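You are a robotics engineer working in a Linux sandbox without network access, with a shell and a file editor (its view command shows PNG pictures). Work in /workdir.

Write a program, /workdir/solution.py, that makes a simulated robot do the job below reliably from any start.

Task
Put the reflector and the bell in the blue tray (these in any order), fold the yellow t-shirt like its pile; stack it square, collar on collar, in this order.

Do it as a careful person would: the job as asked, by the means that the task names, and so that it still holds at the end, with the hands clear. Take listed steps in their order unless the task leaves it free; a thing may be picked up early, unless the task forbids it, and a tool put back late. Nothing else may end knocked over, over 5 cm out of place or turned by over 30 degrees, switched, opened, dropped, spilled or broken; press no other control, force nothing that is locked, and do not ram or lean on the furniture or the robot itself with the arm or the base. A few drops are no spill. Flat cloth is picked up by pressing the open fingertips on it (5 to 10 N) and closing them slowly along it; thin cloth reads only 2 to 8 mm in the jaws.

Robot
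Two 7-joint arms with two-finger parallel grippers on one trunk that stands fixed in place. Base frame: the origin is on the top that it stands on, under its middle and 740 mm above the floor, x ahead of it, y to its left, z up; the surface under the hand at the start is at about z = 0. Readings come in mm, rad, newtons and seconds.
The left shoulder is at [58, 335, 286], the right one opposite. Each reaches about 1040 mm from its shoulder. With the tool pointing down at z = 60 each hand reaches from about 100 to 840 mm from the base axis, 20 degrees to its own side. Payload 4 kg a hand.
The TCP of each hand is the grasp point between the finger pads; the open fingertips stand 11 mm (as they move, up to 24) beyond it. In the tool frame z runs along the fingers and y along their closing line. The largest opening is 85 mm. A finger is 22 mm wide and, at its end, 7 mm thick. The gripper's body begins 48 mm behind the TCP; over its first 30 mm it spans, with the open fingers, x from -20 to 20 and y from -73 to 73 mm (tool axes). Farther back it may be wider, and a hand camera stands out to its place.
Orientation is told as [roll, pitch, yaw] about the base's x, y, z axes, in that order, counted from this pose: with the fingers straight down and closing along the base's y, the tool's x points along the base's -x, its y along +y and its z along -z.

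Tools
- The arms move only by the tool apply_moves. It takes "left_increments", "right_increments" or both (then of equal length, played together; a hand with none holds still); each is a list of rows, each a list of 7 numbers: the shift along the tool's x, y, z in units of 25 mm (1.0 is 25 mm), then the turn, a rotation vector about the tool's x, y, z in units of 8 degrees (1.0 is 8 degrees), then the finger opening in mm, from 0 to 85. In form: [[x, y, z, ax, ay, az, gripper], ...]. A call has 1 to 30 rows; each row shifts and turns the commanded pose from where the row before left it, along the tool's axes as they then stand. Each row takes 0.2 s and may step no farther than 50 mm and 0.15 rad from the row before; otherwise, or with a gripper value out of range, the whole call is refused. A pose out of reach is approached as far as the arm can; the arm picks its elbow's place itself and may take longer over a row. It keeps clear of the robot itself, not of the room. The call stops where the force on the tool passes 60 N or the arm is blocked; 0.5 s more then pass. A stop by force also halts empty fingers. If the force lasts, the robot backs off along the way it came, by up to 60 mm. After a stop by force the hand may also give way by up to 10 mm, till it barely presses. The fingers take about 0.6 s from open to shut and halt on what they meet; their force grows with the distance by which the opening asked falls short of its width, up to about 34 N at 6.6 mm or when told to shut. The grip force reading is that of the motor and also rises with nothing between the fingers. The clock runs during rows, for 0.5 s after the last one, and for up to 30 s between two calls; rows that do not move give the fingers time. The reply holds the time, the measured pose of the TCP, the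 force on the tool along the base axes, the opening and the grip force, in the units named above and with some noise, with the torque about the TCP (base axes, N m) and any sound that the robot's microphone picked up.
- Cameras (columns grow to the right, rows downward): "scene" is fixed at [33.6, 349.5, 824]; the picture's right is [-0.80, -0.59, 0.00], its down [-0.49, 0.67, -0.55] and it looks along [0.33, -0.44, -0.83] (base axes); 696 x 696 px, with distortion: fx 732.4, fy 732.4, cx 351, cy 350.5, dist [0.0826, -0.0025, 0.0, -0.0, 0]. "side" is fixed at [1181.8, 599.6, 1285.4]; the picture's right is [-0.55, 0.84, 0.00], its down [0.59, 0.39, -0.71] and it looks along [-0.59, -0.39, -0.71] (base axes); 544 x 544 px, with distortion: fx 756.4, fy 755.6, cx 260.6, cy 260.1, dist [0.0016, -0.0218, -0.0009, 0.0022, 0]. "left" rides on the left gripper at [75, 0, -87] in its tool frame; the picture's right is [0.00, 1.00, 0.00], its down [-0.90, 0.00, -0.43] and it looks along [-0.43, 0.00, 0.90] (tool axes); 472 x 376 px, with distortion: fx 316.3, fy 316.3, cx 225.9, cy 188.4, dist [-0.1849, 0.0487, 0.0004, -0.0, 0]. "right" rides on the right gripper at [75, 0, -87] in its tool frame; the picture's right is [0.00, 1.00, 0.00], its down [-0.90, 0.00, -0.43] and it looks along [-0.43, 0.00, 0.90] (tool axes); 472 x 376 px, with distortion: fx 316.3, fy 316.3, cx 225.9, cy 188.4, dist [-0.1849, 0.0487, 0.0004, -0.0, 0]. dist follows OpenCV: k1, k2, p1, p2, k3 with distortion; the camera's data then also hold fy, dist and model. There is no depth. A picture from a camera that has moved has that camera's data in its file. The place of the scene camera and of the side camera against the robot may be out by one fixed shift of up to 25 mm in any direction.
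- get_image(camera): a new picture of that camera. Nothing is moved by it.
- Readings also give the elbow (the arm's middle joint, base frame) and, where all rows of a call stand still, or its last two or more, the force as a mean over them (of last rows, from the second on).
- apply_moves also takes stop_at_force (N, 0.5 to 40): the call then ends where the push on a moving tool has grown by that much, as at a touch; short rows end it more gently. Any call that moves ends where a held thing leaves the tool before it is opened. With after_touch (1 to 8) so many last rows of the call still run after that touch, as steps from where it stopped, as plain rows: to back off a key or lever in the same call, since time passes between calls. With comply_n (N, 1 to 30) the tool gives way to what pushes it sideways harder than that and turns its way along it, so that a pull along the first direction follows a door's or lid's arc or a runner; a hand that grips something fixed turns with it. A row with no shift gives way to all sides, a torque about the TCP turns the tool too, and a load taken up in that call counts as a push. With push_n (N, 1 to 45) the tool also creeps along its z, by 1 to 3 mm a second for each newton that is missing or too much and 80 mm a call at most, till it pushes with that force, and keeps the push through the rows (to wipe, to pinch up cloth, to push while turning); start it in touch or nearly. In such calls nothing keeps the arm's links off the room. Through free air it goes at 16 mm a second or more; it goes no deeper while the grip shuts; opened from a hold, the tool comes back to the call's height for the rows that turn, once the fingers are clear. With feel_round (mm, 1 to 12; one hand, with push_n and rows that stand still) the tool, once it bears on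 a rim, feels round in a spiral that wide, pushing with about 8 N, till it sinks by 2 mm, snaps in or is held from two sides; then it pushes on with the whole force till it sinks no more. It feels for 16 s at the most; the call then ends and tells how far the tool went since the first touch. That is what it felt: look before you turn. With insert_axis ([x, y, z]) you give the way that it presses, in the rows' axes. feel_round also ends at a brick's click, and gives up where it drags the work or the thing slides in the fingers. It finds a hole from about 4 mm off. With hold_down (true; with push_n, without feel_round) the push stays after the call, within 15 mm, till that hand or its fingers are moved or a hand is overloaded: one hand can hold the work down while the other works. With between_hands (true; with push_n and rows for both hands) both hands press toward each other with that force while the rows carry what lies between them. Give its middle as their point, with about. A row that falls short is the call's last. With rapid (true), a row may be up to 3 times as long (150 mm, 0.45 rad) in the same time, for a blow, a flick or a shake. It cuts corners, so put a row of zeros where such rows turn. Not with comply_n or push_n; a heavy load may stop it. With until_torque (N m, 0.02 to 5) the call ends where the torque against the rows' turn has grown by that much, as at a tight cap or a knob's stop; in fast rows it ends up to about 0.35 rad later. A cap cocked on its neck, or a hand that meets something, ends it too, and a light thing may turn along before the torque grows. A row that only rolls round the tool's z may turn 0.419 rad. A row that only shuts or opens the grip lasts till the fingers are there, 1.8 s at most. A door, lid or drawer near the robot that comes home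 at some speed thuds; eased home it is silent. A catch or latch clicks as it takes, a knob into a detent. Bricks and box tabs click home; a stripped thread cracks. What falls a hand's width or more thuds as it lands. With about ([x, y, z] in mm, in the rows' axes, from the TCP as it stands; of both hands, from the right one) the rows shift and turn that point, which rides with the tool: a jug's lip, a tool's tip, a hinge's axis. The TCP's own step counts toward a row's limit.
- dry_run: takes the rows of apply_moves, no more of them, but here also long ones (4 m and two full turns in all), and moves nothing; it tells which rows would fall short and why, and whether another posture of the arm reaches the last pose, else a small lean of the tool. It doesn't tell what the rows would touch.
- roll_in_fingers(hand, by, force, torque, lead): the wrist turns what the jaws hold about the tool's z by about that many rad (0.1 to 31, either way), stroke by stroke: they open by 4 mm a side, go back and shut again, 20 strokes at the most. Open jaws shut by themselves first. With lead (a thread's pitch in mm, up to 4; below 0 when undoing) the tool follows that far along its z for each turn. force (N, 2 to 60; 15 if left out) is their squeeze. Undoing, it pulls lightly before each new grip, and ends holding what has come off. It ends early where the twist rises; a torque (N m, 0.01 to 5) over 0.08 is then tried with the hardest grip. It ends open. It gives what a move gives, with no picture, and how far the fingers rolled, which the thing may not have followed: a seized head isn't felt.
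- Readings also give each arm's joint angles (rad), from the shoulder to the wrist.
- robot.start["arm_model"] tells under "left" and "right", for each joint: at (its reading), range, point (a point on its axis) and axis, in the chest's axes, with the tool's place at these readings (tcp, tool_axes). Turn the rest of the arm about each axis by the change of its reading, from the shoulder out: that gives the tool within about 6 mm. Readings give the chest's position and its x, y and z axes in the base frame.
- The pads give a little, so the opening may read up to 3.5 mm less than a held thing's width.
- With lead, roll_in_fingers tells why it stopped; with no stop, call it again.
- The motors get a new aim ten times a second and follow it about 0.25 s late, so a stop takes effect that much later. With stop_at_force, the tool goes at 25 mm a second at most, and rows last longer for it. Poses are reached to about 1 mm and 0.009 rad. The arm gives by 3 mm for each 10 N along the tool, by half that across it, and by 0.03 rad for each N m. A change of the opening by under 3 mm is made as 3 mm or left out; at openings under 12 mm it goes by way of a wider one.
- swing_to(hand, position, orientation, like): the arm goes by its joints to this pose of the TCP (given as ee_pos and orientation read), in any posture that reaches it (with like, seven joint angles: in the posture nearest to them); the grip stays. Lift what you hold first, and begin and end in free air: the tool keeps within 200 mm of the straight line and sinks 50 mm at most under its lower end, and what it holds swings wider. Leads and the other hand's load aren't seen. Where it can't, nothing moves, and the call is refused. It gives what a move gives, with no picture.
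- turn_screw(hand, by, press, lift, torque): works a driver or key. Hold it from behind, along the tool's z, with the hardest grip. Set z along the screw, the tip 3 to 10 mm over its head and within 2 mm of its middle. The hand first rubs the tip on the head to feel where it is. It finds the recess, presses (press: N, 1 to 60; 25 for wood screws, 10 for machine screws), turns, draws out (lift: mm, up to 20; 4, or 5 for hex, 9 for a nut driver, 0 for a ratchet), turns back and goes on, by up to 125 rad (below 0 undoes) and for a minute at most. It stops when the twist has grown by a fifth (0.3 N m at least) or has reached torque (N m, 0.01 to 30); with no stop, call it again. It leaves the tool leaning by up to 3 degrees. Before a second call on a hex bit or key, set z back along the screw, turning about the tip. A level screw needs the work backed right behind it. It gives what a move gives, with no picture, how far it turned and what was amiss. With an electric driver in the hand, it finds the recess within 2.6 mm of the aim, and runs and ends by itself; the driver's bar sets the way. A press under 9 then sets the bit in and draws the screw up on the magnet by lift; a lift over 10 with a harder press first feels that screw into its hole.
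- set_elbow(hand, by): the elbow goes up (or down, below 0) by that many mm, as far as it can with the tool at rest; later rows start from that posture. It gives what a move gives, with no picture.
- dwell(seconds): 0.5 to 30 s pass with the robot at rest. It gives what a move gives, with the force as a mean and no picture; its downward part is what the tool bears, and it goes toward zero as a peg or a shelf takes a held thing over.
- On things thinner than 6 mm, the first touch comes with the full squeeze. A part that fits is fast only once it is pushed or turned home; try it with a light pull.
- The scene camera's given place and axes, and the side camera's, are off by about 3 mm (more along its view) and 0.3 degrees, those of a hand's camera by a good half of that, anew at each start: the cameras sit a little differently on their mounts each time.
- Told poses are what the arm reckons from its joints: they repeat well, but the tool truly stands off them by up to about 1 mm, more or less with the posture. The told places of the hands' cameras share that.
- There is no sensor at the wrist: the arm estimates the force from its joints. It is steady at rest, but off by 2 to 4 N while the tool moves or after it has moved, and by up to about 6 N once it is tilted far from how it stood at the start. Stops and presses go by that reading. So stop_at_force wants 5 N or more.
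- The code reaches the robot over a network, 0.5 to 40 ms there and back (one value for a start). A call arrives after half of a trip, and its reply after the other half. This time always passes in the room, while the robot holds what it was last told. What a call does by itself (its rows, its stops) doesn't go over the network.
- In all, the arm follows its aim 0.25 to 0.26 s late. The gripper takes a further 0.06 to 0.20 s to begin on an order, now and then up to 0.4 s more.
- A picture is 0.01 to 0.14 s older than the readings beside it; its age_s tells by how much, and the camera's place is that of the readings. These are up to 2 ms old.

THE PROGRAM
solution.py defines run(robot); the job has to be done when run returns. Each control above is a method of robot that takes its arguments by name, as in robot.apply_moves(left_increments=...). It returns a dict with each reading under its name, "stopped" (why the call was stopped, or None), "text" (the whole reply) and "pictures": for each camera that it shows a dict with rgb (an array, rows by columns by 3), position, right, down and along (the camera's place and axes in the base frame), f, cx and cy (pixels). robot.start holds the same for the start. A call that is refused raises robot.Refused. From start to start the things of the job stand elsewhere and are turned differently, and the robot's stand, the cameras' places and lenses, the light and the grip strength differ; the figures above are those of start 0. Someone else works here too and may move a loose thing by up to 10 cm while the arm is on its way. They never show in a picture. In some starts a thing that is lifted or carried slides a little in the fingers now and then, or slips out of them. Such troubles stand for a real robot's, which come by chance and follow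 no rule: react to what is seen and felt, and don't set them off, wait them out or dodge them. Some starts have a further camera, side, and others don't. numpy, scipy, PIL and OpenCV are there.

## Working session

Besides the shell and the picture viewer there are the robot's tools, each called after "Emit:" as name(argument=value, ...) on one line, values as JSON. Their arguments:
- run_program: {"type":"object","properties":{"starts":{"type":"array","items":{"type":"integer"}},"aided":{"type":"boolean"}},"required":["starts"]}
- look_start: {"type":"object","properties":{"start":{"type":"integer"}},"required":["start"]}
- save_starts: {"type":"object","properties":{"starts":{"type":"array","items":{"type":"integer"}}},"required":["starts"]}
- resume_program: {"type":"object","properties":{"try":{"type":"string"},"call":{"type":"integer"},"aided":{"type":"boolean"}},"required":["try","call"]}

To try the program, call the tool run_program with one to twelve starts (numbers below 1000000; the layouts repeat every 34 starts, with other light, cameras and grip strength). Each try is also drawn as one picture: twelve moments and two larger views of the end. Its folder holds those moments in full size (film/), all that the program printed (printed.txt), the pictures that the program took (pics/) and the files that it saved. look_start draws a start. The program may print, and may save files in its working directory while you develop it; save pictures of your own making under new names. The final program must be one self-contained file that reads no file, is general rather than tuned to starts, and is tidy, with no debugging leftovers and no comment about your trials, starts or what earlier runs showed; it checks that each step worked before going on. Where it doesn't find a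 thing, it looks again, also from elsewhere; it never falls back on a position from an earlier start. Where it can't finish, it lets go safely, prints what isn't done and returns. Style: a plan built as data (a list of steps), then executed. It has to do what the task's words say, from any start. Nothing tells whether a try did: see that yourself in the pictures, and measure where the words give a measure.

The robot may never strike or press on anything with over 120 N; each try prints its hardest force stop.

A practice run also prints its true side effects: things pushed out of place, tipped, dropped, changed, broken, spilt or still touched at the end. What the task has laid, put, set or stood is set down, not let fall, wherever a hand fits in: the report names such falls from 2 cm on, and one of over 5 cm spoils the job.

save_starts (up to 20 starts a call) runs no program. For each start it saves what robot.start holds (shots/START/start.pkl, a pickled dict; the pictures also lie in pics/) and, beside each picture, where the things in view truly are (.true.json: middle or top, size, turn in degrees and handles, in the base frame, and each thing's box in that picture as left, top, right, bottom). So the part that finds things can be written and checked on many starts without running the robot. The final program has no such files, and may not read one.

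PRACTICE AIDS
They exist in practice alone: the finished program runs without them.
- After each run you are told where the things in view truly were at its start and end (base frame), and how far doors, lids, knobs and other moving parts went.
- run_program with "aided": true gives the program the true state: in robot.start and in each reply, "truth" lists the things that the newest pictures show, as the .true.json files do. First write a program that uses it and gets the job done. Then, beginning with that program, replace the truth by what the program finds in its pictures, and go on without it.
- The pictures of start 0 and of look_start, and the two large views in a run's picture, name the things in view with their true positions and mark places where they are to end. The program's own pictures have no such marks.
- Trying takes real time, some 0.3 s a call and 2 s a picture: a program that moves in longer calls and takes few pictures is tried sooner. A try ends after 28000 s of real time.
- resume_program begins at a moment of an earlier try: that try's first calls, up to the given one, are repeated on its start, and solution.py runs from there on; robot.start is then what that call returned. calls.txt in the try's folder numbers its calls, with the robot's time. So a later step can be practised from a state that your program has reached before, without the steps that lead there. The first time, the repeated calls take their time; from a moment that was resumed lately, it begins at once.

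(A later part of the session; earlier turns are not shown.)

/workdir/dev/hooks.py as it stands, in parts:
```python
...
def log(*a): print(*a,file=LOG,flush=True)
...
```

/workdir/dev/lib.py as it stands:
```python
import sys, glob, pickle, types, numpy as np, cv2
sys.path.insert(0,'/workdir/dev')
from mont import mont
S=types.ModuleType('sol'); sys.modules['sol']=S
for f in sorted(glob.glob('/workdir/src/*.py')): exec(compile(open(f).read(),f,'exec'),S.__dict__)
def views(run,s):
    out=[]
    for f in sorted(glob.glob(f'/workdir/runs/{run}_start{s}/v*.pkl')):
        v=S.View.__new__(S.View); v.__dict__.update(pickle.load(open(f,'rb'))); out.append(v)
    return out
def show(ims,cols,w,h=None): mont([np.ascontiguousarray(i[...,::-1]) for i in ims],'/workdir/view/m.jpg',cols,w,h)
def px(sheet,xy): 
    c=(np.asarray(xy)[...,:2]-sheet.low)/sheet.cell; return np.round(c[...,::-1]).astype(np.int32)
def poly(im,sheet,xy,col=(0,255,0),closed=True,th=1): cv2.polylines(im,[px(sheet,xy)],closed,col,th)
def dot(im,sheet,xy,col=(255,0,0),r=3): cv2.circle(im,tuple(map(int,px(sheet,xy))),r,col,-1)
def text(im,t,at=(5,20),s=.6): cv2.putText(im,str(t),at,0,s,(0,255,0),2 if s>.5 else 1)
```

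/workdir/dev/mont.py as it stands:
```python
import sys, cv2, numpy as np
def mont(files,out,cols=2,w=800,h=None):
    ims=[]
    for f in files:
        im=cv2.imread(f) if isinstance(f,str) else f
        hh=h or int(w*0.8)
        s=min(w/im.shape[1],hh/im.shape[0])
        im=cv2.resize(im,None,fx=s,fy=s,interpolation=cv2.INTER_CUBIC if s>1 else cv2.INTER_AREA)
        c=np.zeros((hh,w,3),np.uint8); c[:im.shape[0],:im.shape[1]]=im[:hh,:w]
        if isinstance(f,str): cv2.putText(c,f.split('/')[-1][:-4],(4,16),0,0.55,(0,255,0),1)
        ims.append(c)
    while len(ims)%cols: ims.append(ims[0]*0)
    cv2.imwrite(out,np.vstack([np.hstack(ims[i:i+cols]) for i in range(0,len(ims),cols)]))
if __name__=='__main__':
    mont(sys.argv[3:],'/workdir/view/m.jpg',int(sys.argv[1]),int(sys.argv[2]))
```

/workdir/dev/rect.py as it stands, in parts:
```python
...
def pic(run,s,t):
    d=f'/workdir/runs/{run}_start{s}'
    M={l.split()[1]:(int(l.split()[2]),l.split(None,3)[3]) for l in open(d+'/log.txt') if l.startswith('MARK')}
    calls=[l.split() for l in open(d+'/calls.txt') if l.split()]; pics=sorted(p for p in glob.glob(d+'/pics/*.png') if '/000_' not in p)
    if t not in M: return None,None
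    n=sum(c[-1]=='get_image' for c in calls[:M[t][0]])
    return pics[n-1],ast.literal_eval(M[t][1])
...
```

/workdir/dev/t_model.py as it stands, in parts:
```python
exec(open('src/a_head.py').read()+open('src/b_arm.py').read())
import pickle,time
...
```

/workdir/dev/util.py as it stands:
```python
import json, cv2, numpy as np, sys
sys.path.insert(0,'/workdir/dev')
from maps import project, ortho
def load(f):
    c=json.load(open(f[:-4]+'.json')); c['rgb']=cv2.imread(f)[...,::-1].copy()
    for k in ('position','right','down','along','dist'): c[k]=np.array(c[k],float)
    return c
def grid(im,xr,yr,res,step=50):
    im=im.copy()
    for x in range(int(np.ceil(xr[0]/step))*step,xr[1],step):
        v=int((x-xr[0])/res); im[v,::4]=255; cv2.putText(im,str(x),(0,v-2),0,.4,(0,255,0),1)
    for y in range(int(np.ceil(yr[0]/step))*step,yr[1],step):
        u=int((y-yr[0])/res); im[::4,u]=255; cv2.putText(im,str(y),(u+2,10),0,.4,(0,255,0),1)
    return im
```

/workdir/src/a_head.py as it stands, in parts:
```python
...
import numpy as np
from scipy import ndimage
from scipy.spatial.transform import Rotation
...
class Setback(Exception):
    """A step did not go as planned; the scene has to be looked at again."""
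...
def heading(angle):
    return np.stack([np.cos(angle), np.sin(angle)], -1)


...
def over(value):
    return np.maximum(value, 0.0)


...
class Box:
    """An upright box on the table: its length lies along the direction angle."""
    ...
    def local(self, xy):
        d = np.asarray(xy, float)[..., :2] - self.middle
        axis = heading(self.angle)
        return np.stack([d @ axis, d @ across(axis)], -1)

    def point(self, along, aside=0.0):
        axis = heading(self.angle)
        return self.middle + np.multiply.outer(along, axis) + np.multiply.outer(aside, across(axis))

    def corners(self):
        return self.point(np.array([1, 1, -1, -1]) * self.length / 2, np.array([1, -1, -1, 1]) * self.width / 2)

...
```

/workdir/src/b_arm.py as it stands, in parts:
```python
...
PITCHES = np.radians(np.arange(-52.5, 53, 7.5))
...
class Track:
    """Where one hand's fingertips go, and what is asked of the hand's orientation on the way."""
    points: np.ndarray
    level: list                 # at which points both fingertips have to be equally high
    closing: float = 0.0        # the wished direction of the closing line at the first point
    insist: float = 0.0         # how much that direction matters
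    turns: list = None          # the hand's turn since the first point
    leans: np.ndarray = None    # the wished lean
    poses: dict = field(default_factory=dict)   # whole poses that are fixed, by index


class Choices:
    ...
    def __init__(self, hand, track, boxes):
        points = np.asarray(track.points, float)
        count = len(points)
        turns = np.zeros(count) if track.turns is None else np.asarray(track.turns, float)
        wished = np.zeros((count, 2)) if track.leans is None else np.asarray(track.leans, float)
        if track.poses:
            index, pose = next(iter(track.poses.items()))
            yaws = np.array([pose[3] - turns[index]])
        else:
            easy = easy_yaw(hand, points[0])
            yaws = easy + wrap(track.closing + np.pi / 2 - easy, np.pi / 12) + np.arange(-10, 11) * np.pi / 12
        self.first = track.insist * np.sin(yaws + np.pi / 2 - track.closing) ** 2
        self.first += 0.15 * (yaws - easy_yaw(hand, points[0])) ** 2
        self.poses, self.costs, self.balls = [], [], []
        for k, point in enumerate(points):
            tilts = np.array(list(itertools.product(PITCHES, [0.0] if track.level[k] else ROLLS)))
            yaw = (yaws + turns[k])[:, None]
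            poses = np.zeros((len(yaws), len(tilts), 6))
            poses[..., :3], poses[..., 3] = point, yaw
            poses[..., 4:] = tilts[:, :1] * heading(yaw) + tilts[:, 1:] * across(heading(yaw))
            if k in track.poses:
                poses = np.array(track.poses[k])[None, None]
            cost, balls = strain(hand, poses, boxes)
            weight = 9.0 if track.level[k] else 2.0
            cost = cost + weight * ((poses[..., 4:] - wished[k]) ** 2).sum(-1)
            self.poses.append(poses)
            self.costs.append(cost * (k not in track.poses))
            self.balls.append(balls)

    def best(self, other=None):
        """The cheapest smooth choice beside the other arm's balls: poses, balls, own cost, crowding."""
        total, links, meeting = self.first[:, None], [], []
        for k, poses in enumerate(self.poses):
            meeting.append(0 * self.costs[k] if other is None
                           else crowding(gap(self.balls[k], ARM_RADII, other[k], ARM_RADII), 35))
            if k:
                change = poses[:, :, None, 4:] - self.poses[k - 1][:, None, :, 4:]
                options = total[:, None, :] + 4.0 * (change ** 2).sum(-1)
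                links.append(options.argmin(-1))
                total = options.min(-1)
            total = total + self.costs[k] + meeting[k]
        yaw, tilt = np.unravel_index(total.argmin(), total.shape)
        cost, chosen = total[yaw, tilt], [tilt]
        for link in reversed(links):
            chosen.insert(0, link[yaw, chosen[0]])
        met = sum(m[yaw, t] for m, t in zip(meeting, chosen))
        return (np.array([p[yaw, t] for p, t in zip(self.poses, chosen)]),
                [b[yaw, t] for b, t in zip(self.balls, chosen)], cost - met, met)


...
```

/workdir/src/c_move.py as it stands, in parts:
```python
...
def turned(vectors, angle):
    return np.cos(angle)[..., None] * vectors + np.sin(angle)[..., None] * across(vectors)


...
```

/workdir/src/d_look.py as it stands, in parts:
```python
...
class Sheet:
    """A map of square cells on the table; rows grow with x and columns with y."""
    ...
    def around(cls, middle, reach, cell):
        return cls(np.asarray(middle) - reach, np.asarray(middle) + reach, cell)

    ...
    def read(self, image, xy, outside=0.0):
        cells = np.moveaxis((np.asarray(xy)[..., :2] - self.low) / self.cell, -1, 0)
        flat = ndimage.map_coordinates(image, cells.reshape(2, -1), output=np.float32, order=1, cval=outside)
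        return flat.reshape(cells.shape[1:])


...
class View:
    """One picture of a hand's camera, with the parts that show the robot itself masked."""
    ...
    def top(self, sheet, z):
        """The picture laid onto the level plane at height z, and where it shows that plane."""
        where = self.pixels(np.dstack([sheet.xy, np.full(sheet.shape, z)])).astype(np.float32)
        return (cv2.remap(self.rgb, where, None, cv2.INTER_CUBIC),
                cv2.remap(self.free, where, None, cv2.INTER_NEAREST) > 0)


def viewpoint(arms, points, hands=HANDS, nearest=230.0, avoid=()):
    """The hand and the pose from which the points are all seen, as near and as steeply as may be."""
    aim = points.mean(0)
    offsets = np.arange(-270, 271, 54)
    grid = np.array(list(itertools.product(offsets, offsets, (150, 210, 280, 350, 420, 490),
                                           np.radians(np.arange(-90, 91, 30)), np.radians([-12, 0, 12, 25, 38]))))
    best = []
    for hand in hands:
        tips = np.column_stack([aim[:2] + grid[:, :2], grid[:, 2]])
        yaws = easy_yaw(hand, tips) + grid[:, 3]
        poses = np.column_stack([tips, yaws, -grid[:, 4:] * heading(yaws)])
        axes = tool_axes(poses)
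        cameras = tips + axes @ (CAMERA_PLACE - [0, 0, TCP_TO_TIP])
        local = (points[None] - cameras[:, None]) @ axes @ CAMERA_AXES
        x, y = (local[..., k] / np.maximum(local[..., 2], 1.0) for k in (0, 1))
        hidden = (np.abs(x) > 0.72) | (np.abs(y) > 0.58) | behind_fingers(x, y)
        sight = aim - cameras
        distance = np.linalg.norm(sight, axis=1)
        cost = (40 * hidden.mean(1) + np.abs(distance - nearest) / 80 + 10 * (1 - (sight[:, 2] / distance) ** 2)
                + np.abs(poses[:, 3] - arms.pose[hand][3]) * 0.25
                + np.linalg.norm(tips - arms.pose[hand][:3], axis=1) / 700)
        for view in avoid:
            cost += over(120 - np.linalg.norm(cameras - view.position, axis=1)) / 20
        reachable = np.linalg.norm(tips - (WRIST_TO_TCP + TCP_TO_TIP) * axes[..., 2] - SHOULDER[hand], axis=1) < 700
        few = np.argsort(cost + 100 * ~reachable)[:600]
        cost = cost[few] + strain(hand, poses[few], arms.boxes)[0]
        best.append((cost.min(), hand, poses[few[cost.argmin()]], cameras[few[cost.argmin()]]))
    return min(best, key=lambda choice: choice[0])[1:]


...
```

View /workdir/view/m.jpg

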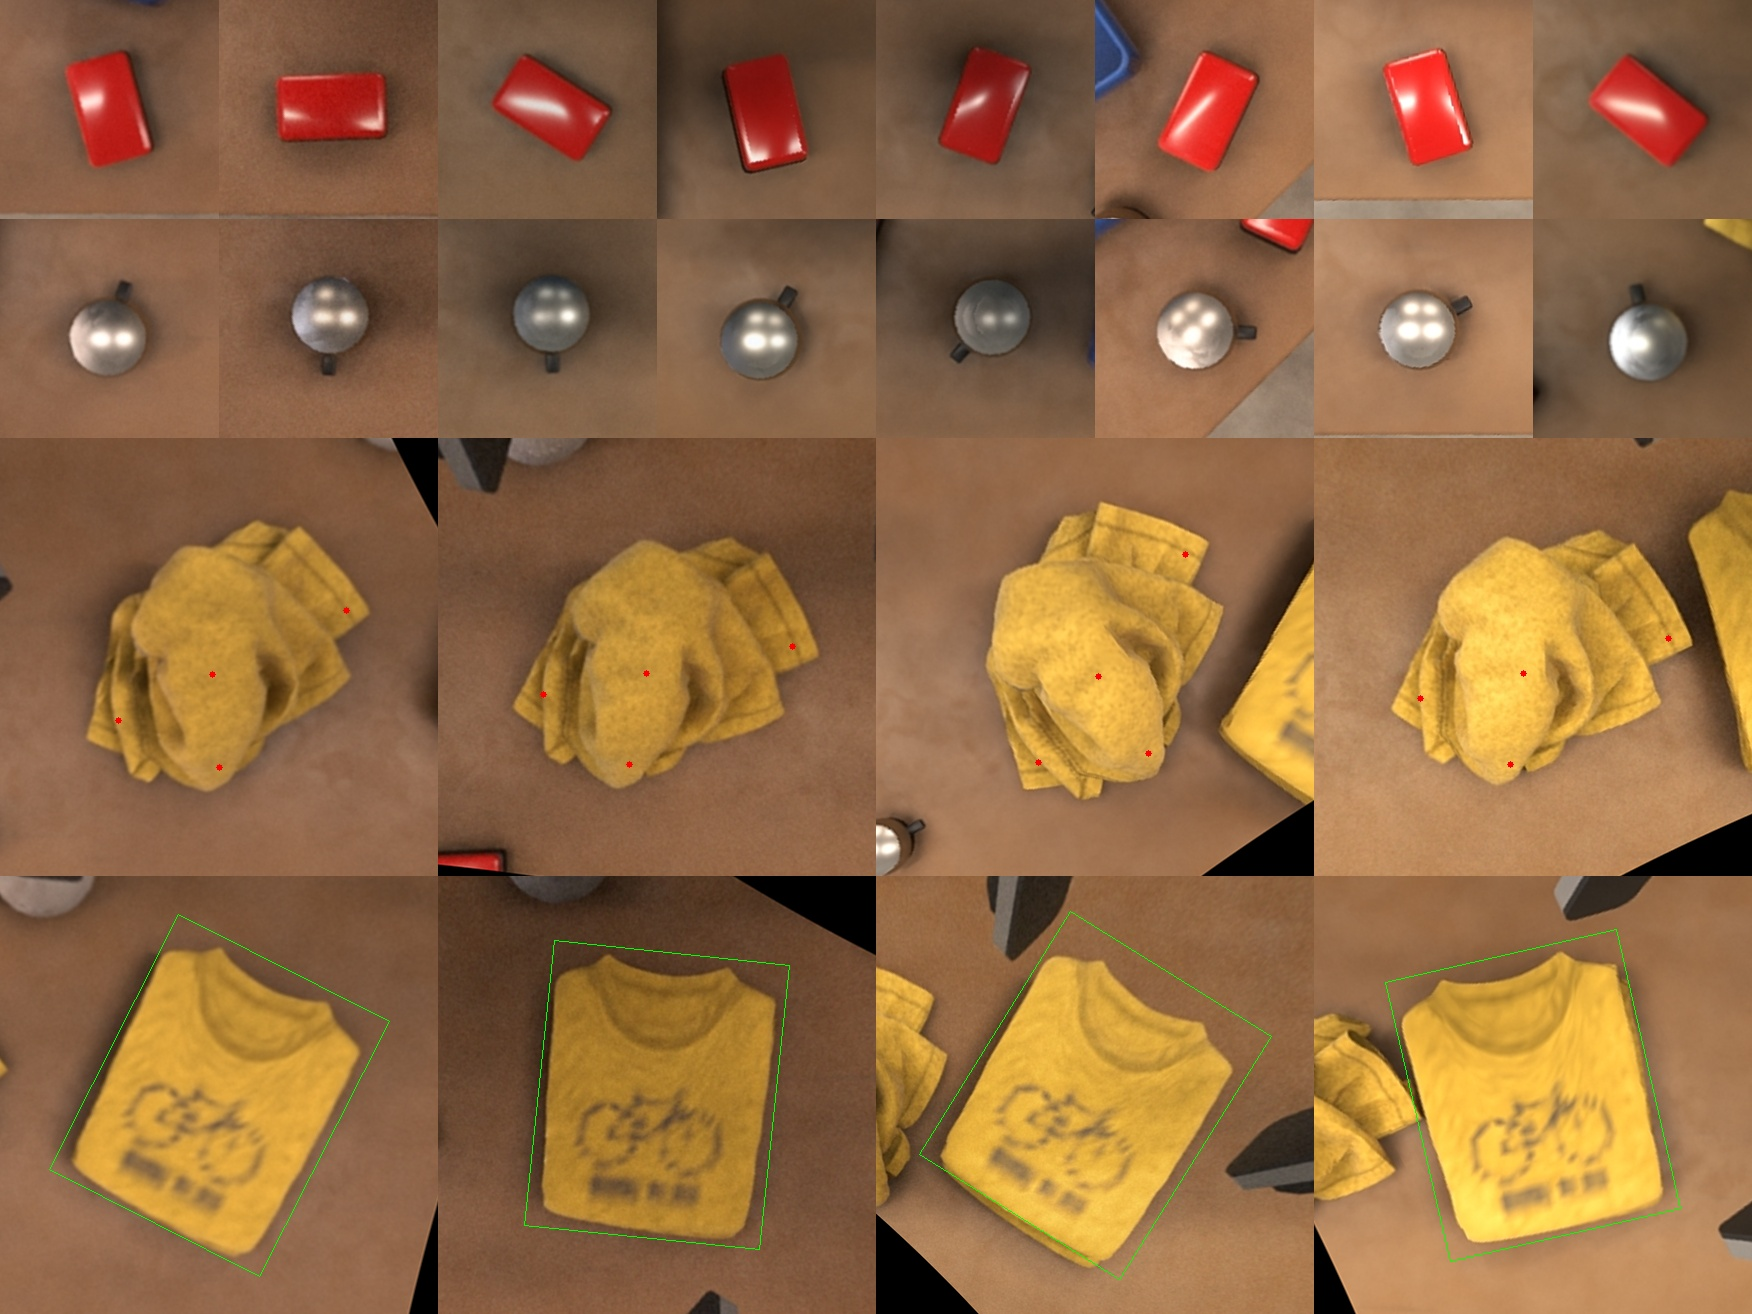

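```bash
cd /workdir; cat > src/e_find.py <<'E'
# ---------------------------------------------------------------- finding things

TRAY_SIZE, PILE_SIZE = (170.0, 130.0, 35.0), (229.0, 189.0, 42.0)
REFLECTOR_SIZE, BELL_SIZE = (60.0, 36.0, 24.0), (56.0, 43.0, 35.0)
# Half the outline of a folded shirt, as (toward the collar, aside) from its middle.
FOLDED_HALF = [(-109, 0), (-109, 76), (-100, 84), (0, 88), (86, 90), (99, 64), (111, 50), (103, 25), (101, 0)]


class Colours:
    """Which cells of a picture have which colour, told by ratios so that the brightness does not matter."""

    def __init__(self, rgb, seen):
        red, green, blue = np.moveaxis(np.log(cv2.GaussianBlur(rgb.astype(np.float32), (0, 0), 0.8) + 6), -1, 0)
        self.seen, self.light = seen, (red + green) / 2
        self.warmth, self.yellowness = red - blue, 2 * green - red - blue
        self.yellow = seen & (self.yellowness > 0.42) & (green - blue > 0.6)
        self.blue = seen & (green - blue < -0.25) & (self.warmth < -0.5)
        self.red = seen & (red - green > 0.9)
        brown = seen & (self.warmth > 0.35) & (self.warmth < 1.1) & ~self.yellow & ~self.red
        self.table_warmth = np.median(self.warmth[brown]) if brown.any() else 0.65
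        self.table = brown & (self.warmth > self.table_warmth - 0.25)


def smoothed(mask, cells):
    return cv2.GaussianBlur(mask.astype(np.float32), (0, 0), cells) > 0.5


def blobs(mask, sheet, least):
    """The connected parts of a mask with at least that area, holes filled, the largest first."""
    labels, count = ndimage.label(mask)
    areas = np.bincount(labels.ravel(), minlength=count + 1)[1:] * sheet.cell ** 2
    return [ndimage.binary_fill_holes(labels == k + 1) for k in np.argsort(-areas) if areas[k] >= least]


def enclosing_box(xy, height=0.0):
    middle, size, degrees = cv2.minAreaRect(np.asarray(xy, np.float32))
    angle = np.radians(degrees + (90 if size[1] > size[0] else 0))
    return Box(np.array(middle), angle, max(size), min(size), height)


def signed_distance(mask, sheet):
    """For each cell the distance from the mask's edge; negative inside."""
    inside, outside = (cv2.distanceTransform(m.astype(np.uint8), cv2.DIST_L2, 5) for m in (mask, ~mask))
    return (outside - inside + mask - 0.5) * sheet.cell


def mirrored(half):
    half = np.array(half, float)
    return np.concatenate([half, half[::-1] * [1, -1]])


def evenly(line, spacing):
    """Points at even distances along a line."""
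    way = np.concatenate([[0], np.cumsum(np.linalg.norm(np.diff(line, axis=0), axis=1))])
    steps = np.linspace(0, way[-1], max(int(way[-1] / spacing), 2), endpoint=False)
    return np.stack([np.interp(steps, way, line[:, k]) for k in (0, 1)], -1)


def fit_outline(sheet, mask, outline, guess):
    """The place and angle (x, y, angle) at which an outline lies best on a mask's edge, and its misfits."""
    distance = signed_distance(mask, sheet)

    def misfit(place):
        return sheet.read(distance, place[:2] + turned(outline, place[2] / 100), 50.0)

    start = np.array([guess[0], guess[1], guess[2] * 100])
    best = least_squares(lambda step: misfit(start + step - 1), np.ones(3), loss="cauchy", f_scale=5.0, diff_step=0.2)
    place = start + best.x - 1
    return place * [1, 1, 0.01], misfit(place)


def print_mask(colours, cloth, sheet):
    """The cells of a cloth that bear the grey print."""
    inner = signed_distance(cloth, sheet) < -12
    if not (inner & colours.seen).any():
        return inner
    return inner & colours.seen & (colours.yellowness < 0.62 * np.median(colours.yellowness[inner & colours.seen]))


def find_tray(view, sheet, allowed=True):
    colours = Colours(*view.top(sheet, TRAY_SIZE[2]))
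    for blob in blobs(colours.blue & allowed, sheet, 6000):
        box = enclosing_box(sheet.xy[blob], TRAY_SIZE[2])
        if abs(box.length - TRAY_SIZE[0]) < 22 and abs(box.width - TRAY_SIZE[1]) < 22:
            return Box(box.middle, box.angle, *TRAY_SIZE)


def find_reflector(view, sheet, allowed=True):
    colours = Colours(*view.top(sheet, 20.0))
    for blob in blobs(colours.red & allowed, sheet, 450):
        box = enclosing_box(sheet.xy[blob], REFLECTOR_SIZE[2])
        if 45 < box.length < 80 and 14 < box.width < 55 and colours.seen[box.distance(sheet.xy) < 4].all():
            return box


def find_bell(view, sheet, allowed=True):
    """The bell is a grey disc on a ground of another colour; its angle is that of its dark lever."""
    colours = Colours(*view.top(sheet, 16.0))
    grey = colours.seen & (colours.warmth < colours.table_warmth * 0.62) & (colours.warmth > -0.3) & ~colours.red
    radius = BELL_SIZE[1] / 2
    steps = np.arange(-int(40 / sheet.cell), int(40 / sheet.cell) + 1) * sheet.cell
    distance = np.hypot(*np.meshgrid(steps, steps))
    inner, ring = distance < radius, (distance > radius + 1) & (distance < radius + 13)
    score = cv2.filter2D(grey.astype(np.float32), -1, inner / inner.sum() - ring / ring.sum())
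    score[~(allowed & (cv2.blur(colours.seen.astype(np.float32), inner.shape) > 0.9))] = 0
    if score.max() < 0.5:
        return None
    middle = sheet.xy[np.unravel_index(score.argmax(), score.shape)]
    angles = np.radians(np.arange(0, 360, 5))
    spokes = middle + np.multiply.outer([radius + 4, radius + 7], heading(angles))
    shade = sheet.read(colours.light + colours.warmth.clip(0, None) + colours.blue, spokes).mean(0)
    shade = ndimage.gaussian_filter1d(shade, 1.2, mode="wrap") - ndimage.median_filter(shade, 15, mode="wrap")
    return Box(middle, angles[shade.argmin()], *BELL_SIZE)


def find_pile(view, sheet, allowed=True):
    """The pile has the outline of a folded shirt and a print; its angle points to the collar."""
    colours = Colours(*view.top(sheet, PILE_SIZE[2] - 8))
    parts = blobs(colours.yellow & allowed, sheet, 20000)
    if not parts:
        return None
    cloth = np.any(parts, axis=0)
    printed = print_mask(colours, cloth, sheet)
    spots = sheet.xy[printed]
    if len(spots) * sheet.cell ** 2 < 500:
        return None
    outline = evenly(mirrored(FOLDED_HALF), 8)
    fits = []
    for angle in np.radians(np.arange(0, 360, 30)):
        place, misfit = fit_outline(sheet, cloth, outline, [*(np.median(spots, 0) + 42 * heading(angle)), angle])
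        box = Box(place[:2], place[2], *PILE_SIZE)
        off_print = np.linalg.norm(box.local(np.median(spots, 0)) - [-42, 0])
        fits.append((np.minimum(np.abs(misfit), 15).mean() + over(off_print - 20) / 5, box))
    misfit, box = min(fits, key=lambda fit: fit[0])
    whole = sheet.read(colours.seen, box.point(*outline.T)).mean() > 0.9
    return box if misfit < 6 and whole else None


def table_map(views, sheet):
    """The table as a box, boxes for the foreign things on it, and the cells that have been seen."""
    table, foreign, seen = (np.zeros(sheet.shape) for _ in range(3))
    for view in views:
        colours = Colours(*view.top(sheet, 0.0))
        table += colours.table
        foreign += colours.seen & ~(colours.table | colours.yellow | colours.blue | colours.red)
        seen += colours.seen
    parts = blobs(smoothed(table > seen / 2, 2.0), sheet, 50000)
    if not parts:
        raise Setback("the table is not in sight")
    box = enclosing_box(sheet.xy[parts[0]])
    things = blobs(smoothed((foreign == seen) & (seen > 0), 2.0) & (box.distance(sheet.xy) < -15), sheet, 4000)
    return box, [enclosing_box(sheet.xy[thing], 110.0) for thing in things], seen > 0
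E
sed -i 's/^from scipy import ndimage$/from scipy import ndimage\nfrom scipy.optimize import least_squares/' src/a_head.py
cat > dev/t_find.py <<'E'
from lib import *
import time
sh=S.Sheet((-200,-1100),(1000,1000),3.5); ims=[]
F={'blue tray':(S.find_tray,8),'reflector':(S.find_reflector,6),'bell':(S.find_bell,7),'folded yellow t-shirt':(S.find_pile,9)}
for s in [0, 2, 3, 4, 6, 7, 11, 12, 17, 18, 20, 25]:
    V=views('009',s); T=V[-1].truth; t0=time.time()
    table,things,seen=S.table_map(V[:6],sh); ok=table.distance(sh.xy)<0
    print(s,'table',np.round(table.corners()).astype(int).tolist(),[(np.round(b.middle),round(b.length),round(b.width)) for b in things])
    o=''
    for n,(f,k) in F.items():
        if n not in T: continue
        c=np.array(T[n]['centre'][:2]); r=[f(v,sh,ok) for v in V[:6]]
        b=f(V[k],S.Sheet.around(c,200 if k>7 else 90,1.5 if k>7 else 1.0))
        o+=' %s %s'%(n[:4],[int(np.linalg.norm(x.middle-c)) for x in r if x])+(' NONE' if b is None else ' (%d,%d;%d)'%(*(b.middle-c),(np.degrees(b.angle)-T[n]['yaw']+180)%360-180))
    print('   ',o,'%.1fs'%(time.time()-t0))
E
python3 dev/t_find.py
```

```text
0 table [[-119, 996], [552, 996], [552, -508], [-120, -508]] [(array([ -5., 905.]), 82, 79)]
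     blue [4, 2] (3,0;90) refl [2, 4, 1] (0,0;0) bell [10, 6] (5,-2;-3) fold [5] (1,-2;90) 0.9s
2 table [[-123, 951], [448, 951], [447, -550], [-123, -550]] []
     blue [3] (0,1;90) refl [4, 5] (-1,3;0) bell [7, 1] (4,3;-1) 0.5s
3 table [[-123, 559], [504, 559], [503, -953], [-123, -953]] [(array([ 217., -638.]), 165, 49)]
     blue [3] NONE refl [2, 6] (-1,1;0) bell [4] (-7,0;4) fold [] (0,0;90) 0.9s
4 table [[-119, 951], [500, 951], [500, -554], [-120, -554]] []
     blue [10, 4, 5] (0,0;-90) refl [7, 3] (0,2;-179) bell [7, 9] (-8,2;-2) fold [] (-1,0;90) 0.9s
6 table [[-116, 458], [500, 458], [500, -1054], [-116, -1054]] []
     blue [3] (1,0;90) refl [3] (1,0;179) bell [7] (7,-4;-5) fold [] (2,1;89) 0.9s
7 table [[-118, 955], [602, 953], [598, -556], [-122, -554]] [(array([ 18., 883.]), 149, 76)]
     blue [1, 4] (-3,0;-89) refl [2, 10] (-2,0;-178) bell [13, 6, 7] (-6,3;1) fold [] (4,-3;90) 0.9s
11 table [[-527, -84], [46, 472], [1091, -605], [518, -1161]] []
     blue [17] (1,2;90) refl [2, 6] (1,2;178) bell [7, 7] (2,-5;4) fold [] (0,1;90) 1.0s
12 table [[-112, 458], [501, 456], [495, -1048], [-118, -1045]] [(array([ 274., -733.]), 223, 65)]
     blue [5] (0,2;90) refl [2] (0,1;-179) bell [7] (0,6;0) fold [] (3,0;90) 0.8s
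17 table [[-109, 996], [552, 996], [552, -505], [-109, -505]] [(array([ -2., 904.]), 84, 77)]
     blue [7, 3] (3,0;90) refl [6, 0, 4, 1] (0,2;0) bell [11, 8, 2] (0,-4;-5) fold [] (8,-6;90) 0.9s
18 table [[-116, 996], [549, 996], [549, -505], [-116, -505]] [(array([ -4., 908.]), 79, 77)]
     blue [5, 8] (0,0;-90) refl [11, 5] (0,3;-179) bell [7, 8] (8,2;-2) fold [] (5,0;90) 1.1s
20 table [[-123, 996], [447, 999], [458, -506], [-112, -510]] []
     blue [7] (1,1;90) refl [6, 4] (0,1;-179) bell [5, 7, 7] (-4,1;-2) 0.5s
25 table [[-119, 954], [602, 954], [602, -554], [-120, -554]] [(array([ 17., 885.]), 144, 70)]
     blue [5, 3, 3] (0,0;90) refl [1, 0] (0,0;0) bell [9, 2, 3] (-2,4;-2) fold [5] (1,0;90) 0.9s
```

```bash
cd /workdir; cat > dev/t.py <<'E'
from lib import *
ims=[]
for s in (3,12):
    V=views('009',s); sh=S.Sheet.around(V[8].truth['blue tray']['centre'][:2],200,1.5)
    im,ok=V[8].top(sh,35); c=S.Colours(im,ok); ims+=[V[8].rgb,np.dstack([c.table,c.seen,c.blue]).astype(np.uint8)*255]
show(ims,4,350)
E
python3 dev/t.py
```

```text
(no output)
```

View /workdir/view/m.jpg

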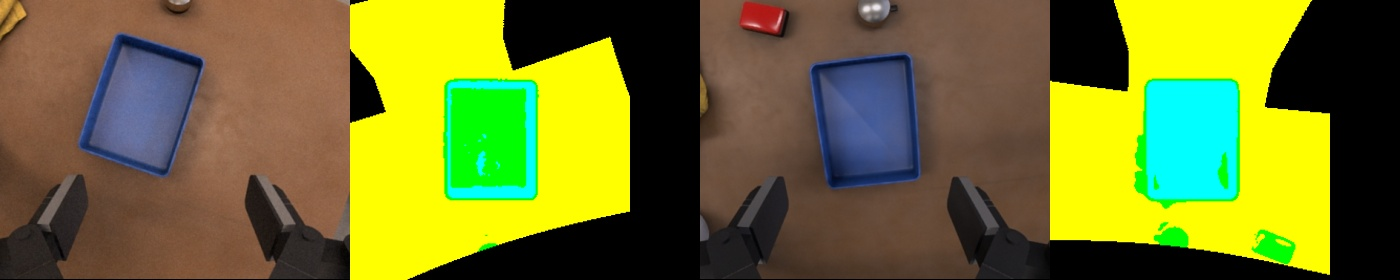

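```bash
cd /workdir; python3 - <<'E'
s=open('src/e_find.py').read()
s=s.replace("(green - blue < -0.25) & (self.warmth < -0.5)","(green - blue < -0.14) & (self.warmth < -0.2)")
a=s.index("def find_bell"); b=s.index("def find_pile")
s=s[:a]+'''def find_bell(view, sheet, allowed=True):
    """The bell is a grey disc with a sharp edge all round; its angle is that of its dark lever."""
    colours = Colours(*view.top(sheet, 16.0))
    radius = BELL_SIZE[1] / 2
    steps = np.arange(-int(36 / sheet.cell), int(36 / sheet.cell) + 1) * sheet.cell
    inner = np.hypot(*np.meshgrid(steps, steps)) < radius - 2
    grey = cv2.filter2D(over(1 - np.abs(colours.warmth - 0.1) / 0.6), -1, inner / inner.sum())
    whole = cv2.blur(colours.seen.astype(np.float32), inner.shape) > 0.9
    places = sheet.xy[(grey > 0.5) & whole & allowed]
    if not len(places):
        return None
    angles = np.radians(np.arange(0, 360, 5))
    inside, outside = (places[:, None] + (radius + step) * heading(angles[::3]) for step in (-4, 4))
    edge = sum(np.abs(sheet.read(layer, inside) - sheet.read(layer, outside)) * weight
               for layer, weight in ((colours.warmth, 1.0), (colours.light, 0.4)))
    score = np.sort(edge, axis=1)[:, :16].mean(1)
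    if score.max() < 0.2:
        return None
    middle = places[score > 0.95 * score.max()]
    middle = middle[np.linalg.norm(middle - places[score.argmax()], axis=1) < 10].mean(0)
    spokes = middle + np.multiply.outer([radius + 4, radius + 7], heading(angles))
    shade = sheet.read(colours.light + over(colours.warmth) + colours.blue, spokes).mean(0)
    shade = ndimage.gaussian_filter1d(shade, 1.2, mode="wrap") - ndimage.median_filter(shade, 15, mode="wrap")
    return Box(middle, angles[shade.argmin()], *BELL_SIZE)


'''+s[b:]
s=s.replace("""        foreign += colours.seen & ~(colours.table | colours.yellow | colours.blue | colours.red)
""","""        known = (colours.yellow | colours.blue | colours.red).astype(np.uint8)
        foreign += colours.seen & ~colours.table & ~cv2.dilate(known, np.ones((21, 21))).astype(bool)
""")
s=s.replace("""    whole = sheet.read(colours.seen, box.point(*outline.T)).mean() > 0.9
    return box if misfit < 6 and whole else None""","""    return box if misfit < 7 else None""")
open('src/e_find.py','w').write(s)

s=open('src/d_look.py').read()
s=s.replace('''def viewpoint(''','''class Mosaic:
    """Several pictures as one: each place is taken from the one that sees it most steeply."""

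    def __init__(self, views):
        self.views = views

    def top(self, sheet, z):
        image, best = np.zeros(sheet.shape + (3,), np.uint8), np.zeros(sheet.shape)
        for view in self.views:
            rgb, seen = view.top(sheet, z)
            steepness = seen / (1 + np.linalg.norm(sheet.xy - view.position[:2], axis=-1))
            image[steepness > best] = rgb[steepness > best]
            best = np.maximum(best, steepness)
        return image, best > 0


def viewpoint(''')
open('src/d_look.py','w').write(s)

s=open('src/b_arm.py').read()
s=s.replace("""    poses: dict = field(default_factory=dict)   # whole poses that are fixed, by index
""","""    poses: dict = field(default_factory=dict)   # whole poses that are fixed, by index
    rigid: bool = False         # what is held has to stay level, so the hand's tilt may not change
""")
s=s.replace("""        self.poses, self.costs, self.balls = [], [], []
""","""        self.poses, self.costs, self.balls, self.rigid = [], [], [], track.rigid
""")
s=s.replace("""                options = total[:, None, :] + 4.0 * (change ** 2).sum(-1)
""","""                change = 1e3 * (1 - np.eye(len(PITCHES))) if self.rigid else 4.0 * (change ** 2).sum(-1)
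                options = total[:, None, :] + change
""")
open('src/b_arm.py','w').write(s)

s=open('dev/t_find.py').read()
s=s.replace("r=[f(v,sh,ok) for v in V[:6]]","r=[f(v,sh,ok) for v in [S.Mosaic(V[:6])]]")
open('dev/t_find.py','w').write(s)
E
python3 dev/t_find.py | grep -v table; cat > dev/t.py <<'E'
from lib import *
from util import load
from rect import pic
for s in (50,84,78,112,35,16):
  for tag in ('heap','up','flat','side1'):
    f,T=pic('008',s,tag)
    if f is None: continue
    v=S.View(load(f),[]); c={16:(315,-185),10:(315,-185),1:(444,-281)}[s%34]; sh=S.Sheet.around(c,130,1.5)
    tr=S.find_tray(v,sh)
    if tr: b=S.find_bell(v,sh,tr.distance(sh.xy)<0); r=S.find_reflector(v,sh); print(s,tag,b and np.round(b.middle),r and np.round(r.middle))
E
python3 dev/t.py
```

```text
     blue [4] (3,0;90) refl [1] (0,0;0) bell [4] (6,-2;-3) fold [] (1,-2;90) 1.1s
     blue [3] (0,1;90) refl [5] (-1,3;0) bell [3] (4,1;-6) 0.7s
     blue [5] (0,1;90) refl [2] (-1,1;0) bell [1] (-8,0;4) fold [13] (0,0;90) 1.0s
     blue [6] (0,0;90) refl [2] (0,2;-179) bell [9] (-9,1;3) fold [6] (-1,0;90) 1.1s
     blue [2] (0,0;-90) refl [3] (1,0;179) bell [9] (7,-5;-5) fold [6] (2,1;89) 1.1s
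     blue [4] (-3,0;-89) refl [2] (-2,0;-178) bell [] (-6,2;1) fold [] (4,-3;90) 1.0s
     blue [4] (1,2;90) refl [2] (1,2;178) bell [7] (2,-6;4) fold [9] (0,1;90) 1.0s
     blue [3] (0,2;90) refl [2] (0,1;-179) bell [7] (-1,5;0) fold [8] (3,0;90) 1.0s
     blue [2] (3,0;90) refl [1] (0,2;0) bell [9] (71,-72;95) fold [9] (8,-6;90) 1.1s
     blue [6] (0,0;90) refl [13] (0,3;-179) bell [3] (8,1;-7) fold [] (5,0;90) 1.1s
     blue [9] (0,1;90) refl [4] (0,1;-179) bell [6] (-5,-1;3) 0.7s
     blue [5] (0,0;90) refl [0] (0,0;0) bell [6] (-2,4;3) fold [6] (1,0;90) 1.0s
78 flat [ 360. -184.] [ 276. -181.]
112 flat [ 358. -190.] [ 274. -187.]
35 flat [ 452. -337.] [ 445. -242.]
```

```bash
cd /workdir; cat > dev/t.py <<'E'
from lib import *
sh=S.Sheet((50,-350),(650,700),3.5); ims=[]
for s in (0,7,18):
    V=views('009',s); im,ok=S.Mosaic(V[:6]).top(sh,34); c=S.Colours(im,ok)
    cloth=np.any(S.blobs(c.yellow,sh,20000),axis=0); p=S.print_mask(c,cloth,sh)
    ims+=[im,np.dstack([p,cloth,c.blue]).astype(np.uint8)*255]; print(p.sum()*3.5**2)
V=views('009',17); ims.append(V[7].top(S.Sheet.around(V[7].truth['bell']['centre'][:2],90,1),16)[0])
show(ims,4,450,260)
E
python3 dev/t.py
```

```text
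1237.25
1053.5
1347.5
```

View /workdir/view/m.jpg

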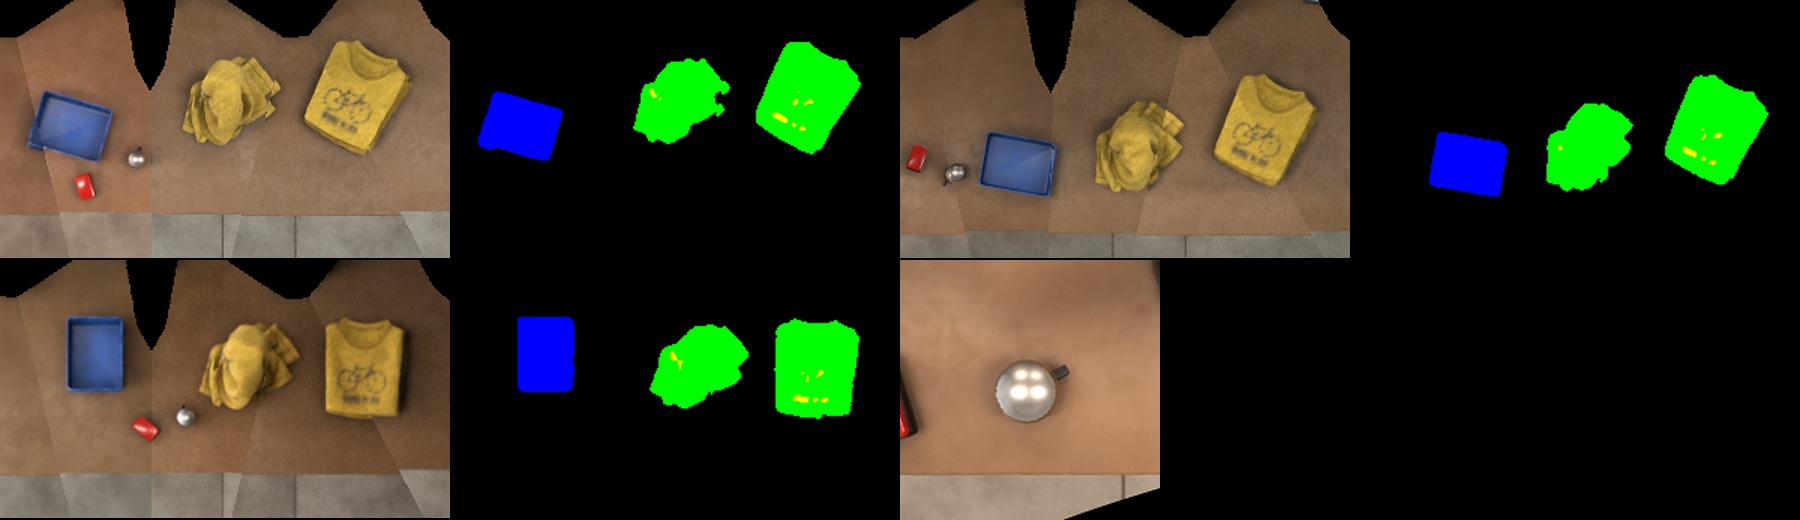

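```bash
cd /workdir; cat > dev/t.py <<'E'
from lib import *
for s in [0, 2, 3, 4, 6, 7, 11, 12, 17, 18, 20, 25]:
    V=views('009',s); o=''
    for v in (V[-1],V[4],V[5]):
        sh=S.Sheet.around(v.truth['yellow t-shirt']['centre'][:2],200,1.5); im,ok=v.top(sh,0); c=S.Colours(im,ok)
        if c.yellow.sum()<2000: continue
        cl=S.blobs(c.yellow,sh,2000)[0]; d=S.signed_distance(cl,sh)
        o+=' | cloth %s table %s'%(np.round(np.percentile(c.yellowness[ok&(d<-6)],[2,10,50]),2),np.round(np.percentile(c.yellowness[c.table&(d>8)],[50,99]),2))
    print(s,o)
E
python3 dev/t.py
```

```text
0  | cloth [0.37 0.47 0.57] table [-0.03  0.03] | cloth [0.39 0.48 0.59] table [0.01 0.09] | cloth [0.42 0.47 0.56] table [-0.04  0.06]
2  | cloth [0.38 0.47 0.6 ] table [0.01 0.07] | cloth [0.39 0.47 0.57] table [-0.02  0.03] | cloth [0.44 0.49 0.59] table [0.01 0.07]
3  | cloth [0.41 0.49 0.6 ] table [-0.01  0.05] | cloth [0.46 0.51 0.59] table [-0.02  0.04] | cloth [0.4  0.48 0.58] table [-0.03  0.06]
4  | cloth [0.43 0.51 0.63] table [0.04 0.08] | cloth [0.44 0.52 0.63] table [0.05 0.1 ] | cloth [0.42 0.5  0.62] table [0.04 0.08]
6  | cloth [0.39 0.48 0.59] table [-0.01  0.05] | cloth [0.46 0.51 0.6 ] table [-0.01  0.04] | cloth [0.47 0.53 0.63] table [0.03 0.08]
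7  | cloth [0.41 0.5  0.61] table [0.03 0.07] | cloth [0.43 0.5  0.61] table [0.04 0.11] | cloth [0.39 0.48 0.6 ] table [0.03 0.07]
11  | cloth [0.38 0.48 0.59] table [0.02 0.09] | cloth [0.46 0.51 0.59] table [0.01 0.11] | cloth [0.41 0.48 0.58] table [-0.01  0.05]
12  | cloth [0.4  0.49 0.59] table [0.01 0.04] | cloth [0.44 0.51 0.6 ] table [0.   0.05] | cloth [0.4  0.46 0.55] table [-0.04  0.01]
17  | cloth [0.39 0.48 0.59] table [0.   0.25] | cloth [0.41 0.5  0.61] table [0.05 0.14] | cloth [0.42 0.49 0.58] table [0.01 0.2 ]
18  | cloth [0.39 0.48 0.61] table [0.06 0.16] | cloth [0.39 0.48 0.6 ] table [0.06 0.21] | cloth [0.46 0.51 0.6 ] table [0.09 0.17]
20  | cloth [0.36 0.45 0.58] table [-0.    0.05] | cloth [0.41 0.48 0.58] table [0.   0.05] | cloth [0.33 0.45 0.57] table [-0.01  0.04]
25  | cloth [0.44 0.52 0.63] table [0.06 0.15] | cloth [0.43 0.51 0.62] table [0.05 0.09] | cloth [0.42 0.5  0.62] table [0.06 0.16]
```

```bash
cd /workdir; python3 - <<'E'
s=open('src/e_find.py').read()
a=s.index("        self.seen, self.light"); b=s.index("def smoothed")
s=s[:a]+'''        self.seen, self.light, self.warmth = seen, (red + green) / 2, red - blue
        yellowness = 2 * green - red - blue
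        brown = seen & (self.warmth > 0.35) & (self.warmth < 1.1) & (np.abs(yellowness) < 0.25)
        self.table_warmth, plain = np.median([self.warmth[brown], yellowness[brown]], 1) if brown.any() else (0.65, 0)
        self.table = brown & (self.warmth > self.table_warmth - 0.25)
        self.yellow = seen & (yellowness > plain + 0.27) & (self.warmth > 0.6)
        self.blue = seen & (green - blue < -0.14) & (self.warmth < -0.2)
        self.red = seen & (red - green > 0.9)


'''+s[b:]
s=s.replace("(colours.yellowness < 0.62 * np.median(colours.yellowness[inner & colours.seen]))","(colours.warmth < 0.78 * np.median(colours.warmth[inner & colours.seen]))")
s=s.replace("inner.shape) > 0.9","inner.shape, borderType=cv2.BORDER_CONSTANT) > 0.9")
a=s.index("    printed = print_mask(colours, cloth, sheet)"); b=s.index("def table_map")
s=s[:a]+'''    printed, depth = print_mask(colours, cloth, sheet), -signed_distance(cloth, sheet)
    peaks, count = ndimage.label((depth > 60) & (depth > ndimage.maximum_filter(depth, int(90 / sheet.cell)) - 6))
    outline, fits = evenly(mirrored(FOLDED_HALF), 8), []
    for peak, angle in itertools.product(range(1, count + 1), np.radians(np.arange(0, 360, 45))):
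        place, misfit = fit_outline(sheet, cloth, outline, [*sheet.xy[peaks == peak].mean(0), angle])
        box = Box(place[:2], place[2], *PILE_SIZE)
        along = box.local(sheet.xy[printed & (box.distance(sheet.xy) < -15)])[:, 0]
        chest_print = ((along < 0).sum() - (along > 15).sum()) * sheet.cell ** 2
        fits.append((np.minimum(np.abs(misfit), 15).mean() - np.clip(chest_print / 400, -3, 3), box))
    misfit, box = min(fits, key=lambda fit: fit[0], default=(np.inf, None))
    return box if misfit < 4.5 else None


'''+s[b:]
open('src/e_find.py','w').write(s)
E
python3 dev/t_find.py | grep -v table
```

```text
     blue [4] (3,0;90) refl [1] (0,0;0) bell [4] (6,-2;-3) fold [17] (1,-2;90) 1.7s
     blue [3] (0,1;90) refl [5] (-1,3;0) bell [3] (4,1;-6) 0.7s
     blue [5] (0,1;90) refl [2] (-1,1;0) bell [1] (-8,0;4) fold [16] (0,0;89) 1.5s
     blue [6] (0,0;90) refl [2] (0,2;-179) bell [9] (-9,1;3) fold [4] (-1,1;90) 1.3s
     blue [2] (0,0;-90) refl [3] (1,0;179) bell [9] (7,-5;-5) fold [7] (2,1;89) 1.3s
     blue [4] (-3,0;-89) refl [2] (-2,0;-178) bell [] (-6,2;1) fold [3] (4,-3;90) 1.3s
     blue [4] (1,2;90) refl [2] (1,2;178) bell [7] (2,-6;4) fold [7] (0,1;90) 1.5s
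     blue [3] (0,2;90) refl [2] (0,1;-179) bell [7] (-1,5;0) fold [10] (2,0;90) 1.8s
     blue [2] (3,0;90) refl [1] (0,2;0) bell [9] (1,-4;0) fold [4] (7,-6;90) 1.6s
     blue [6] (0,0;90) refl [13] (0,3;-179) bell [3] (8,1;-7) fold [4] (5,0;90) 1.8s
     blue [9] (0,1;90) refl [4] (0,1;-179) bell [6] (-5,-1;3) 0.6s
     blue [5] (0,0;90) refl [0] (0,0;0) bell [6] (-2,4;3) fold [5] (1,0;90) 2.1s
```

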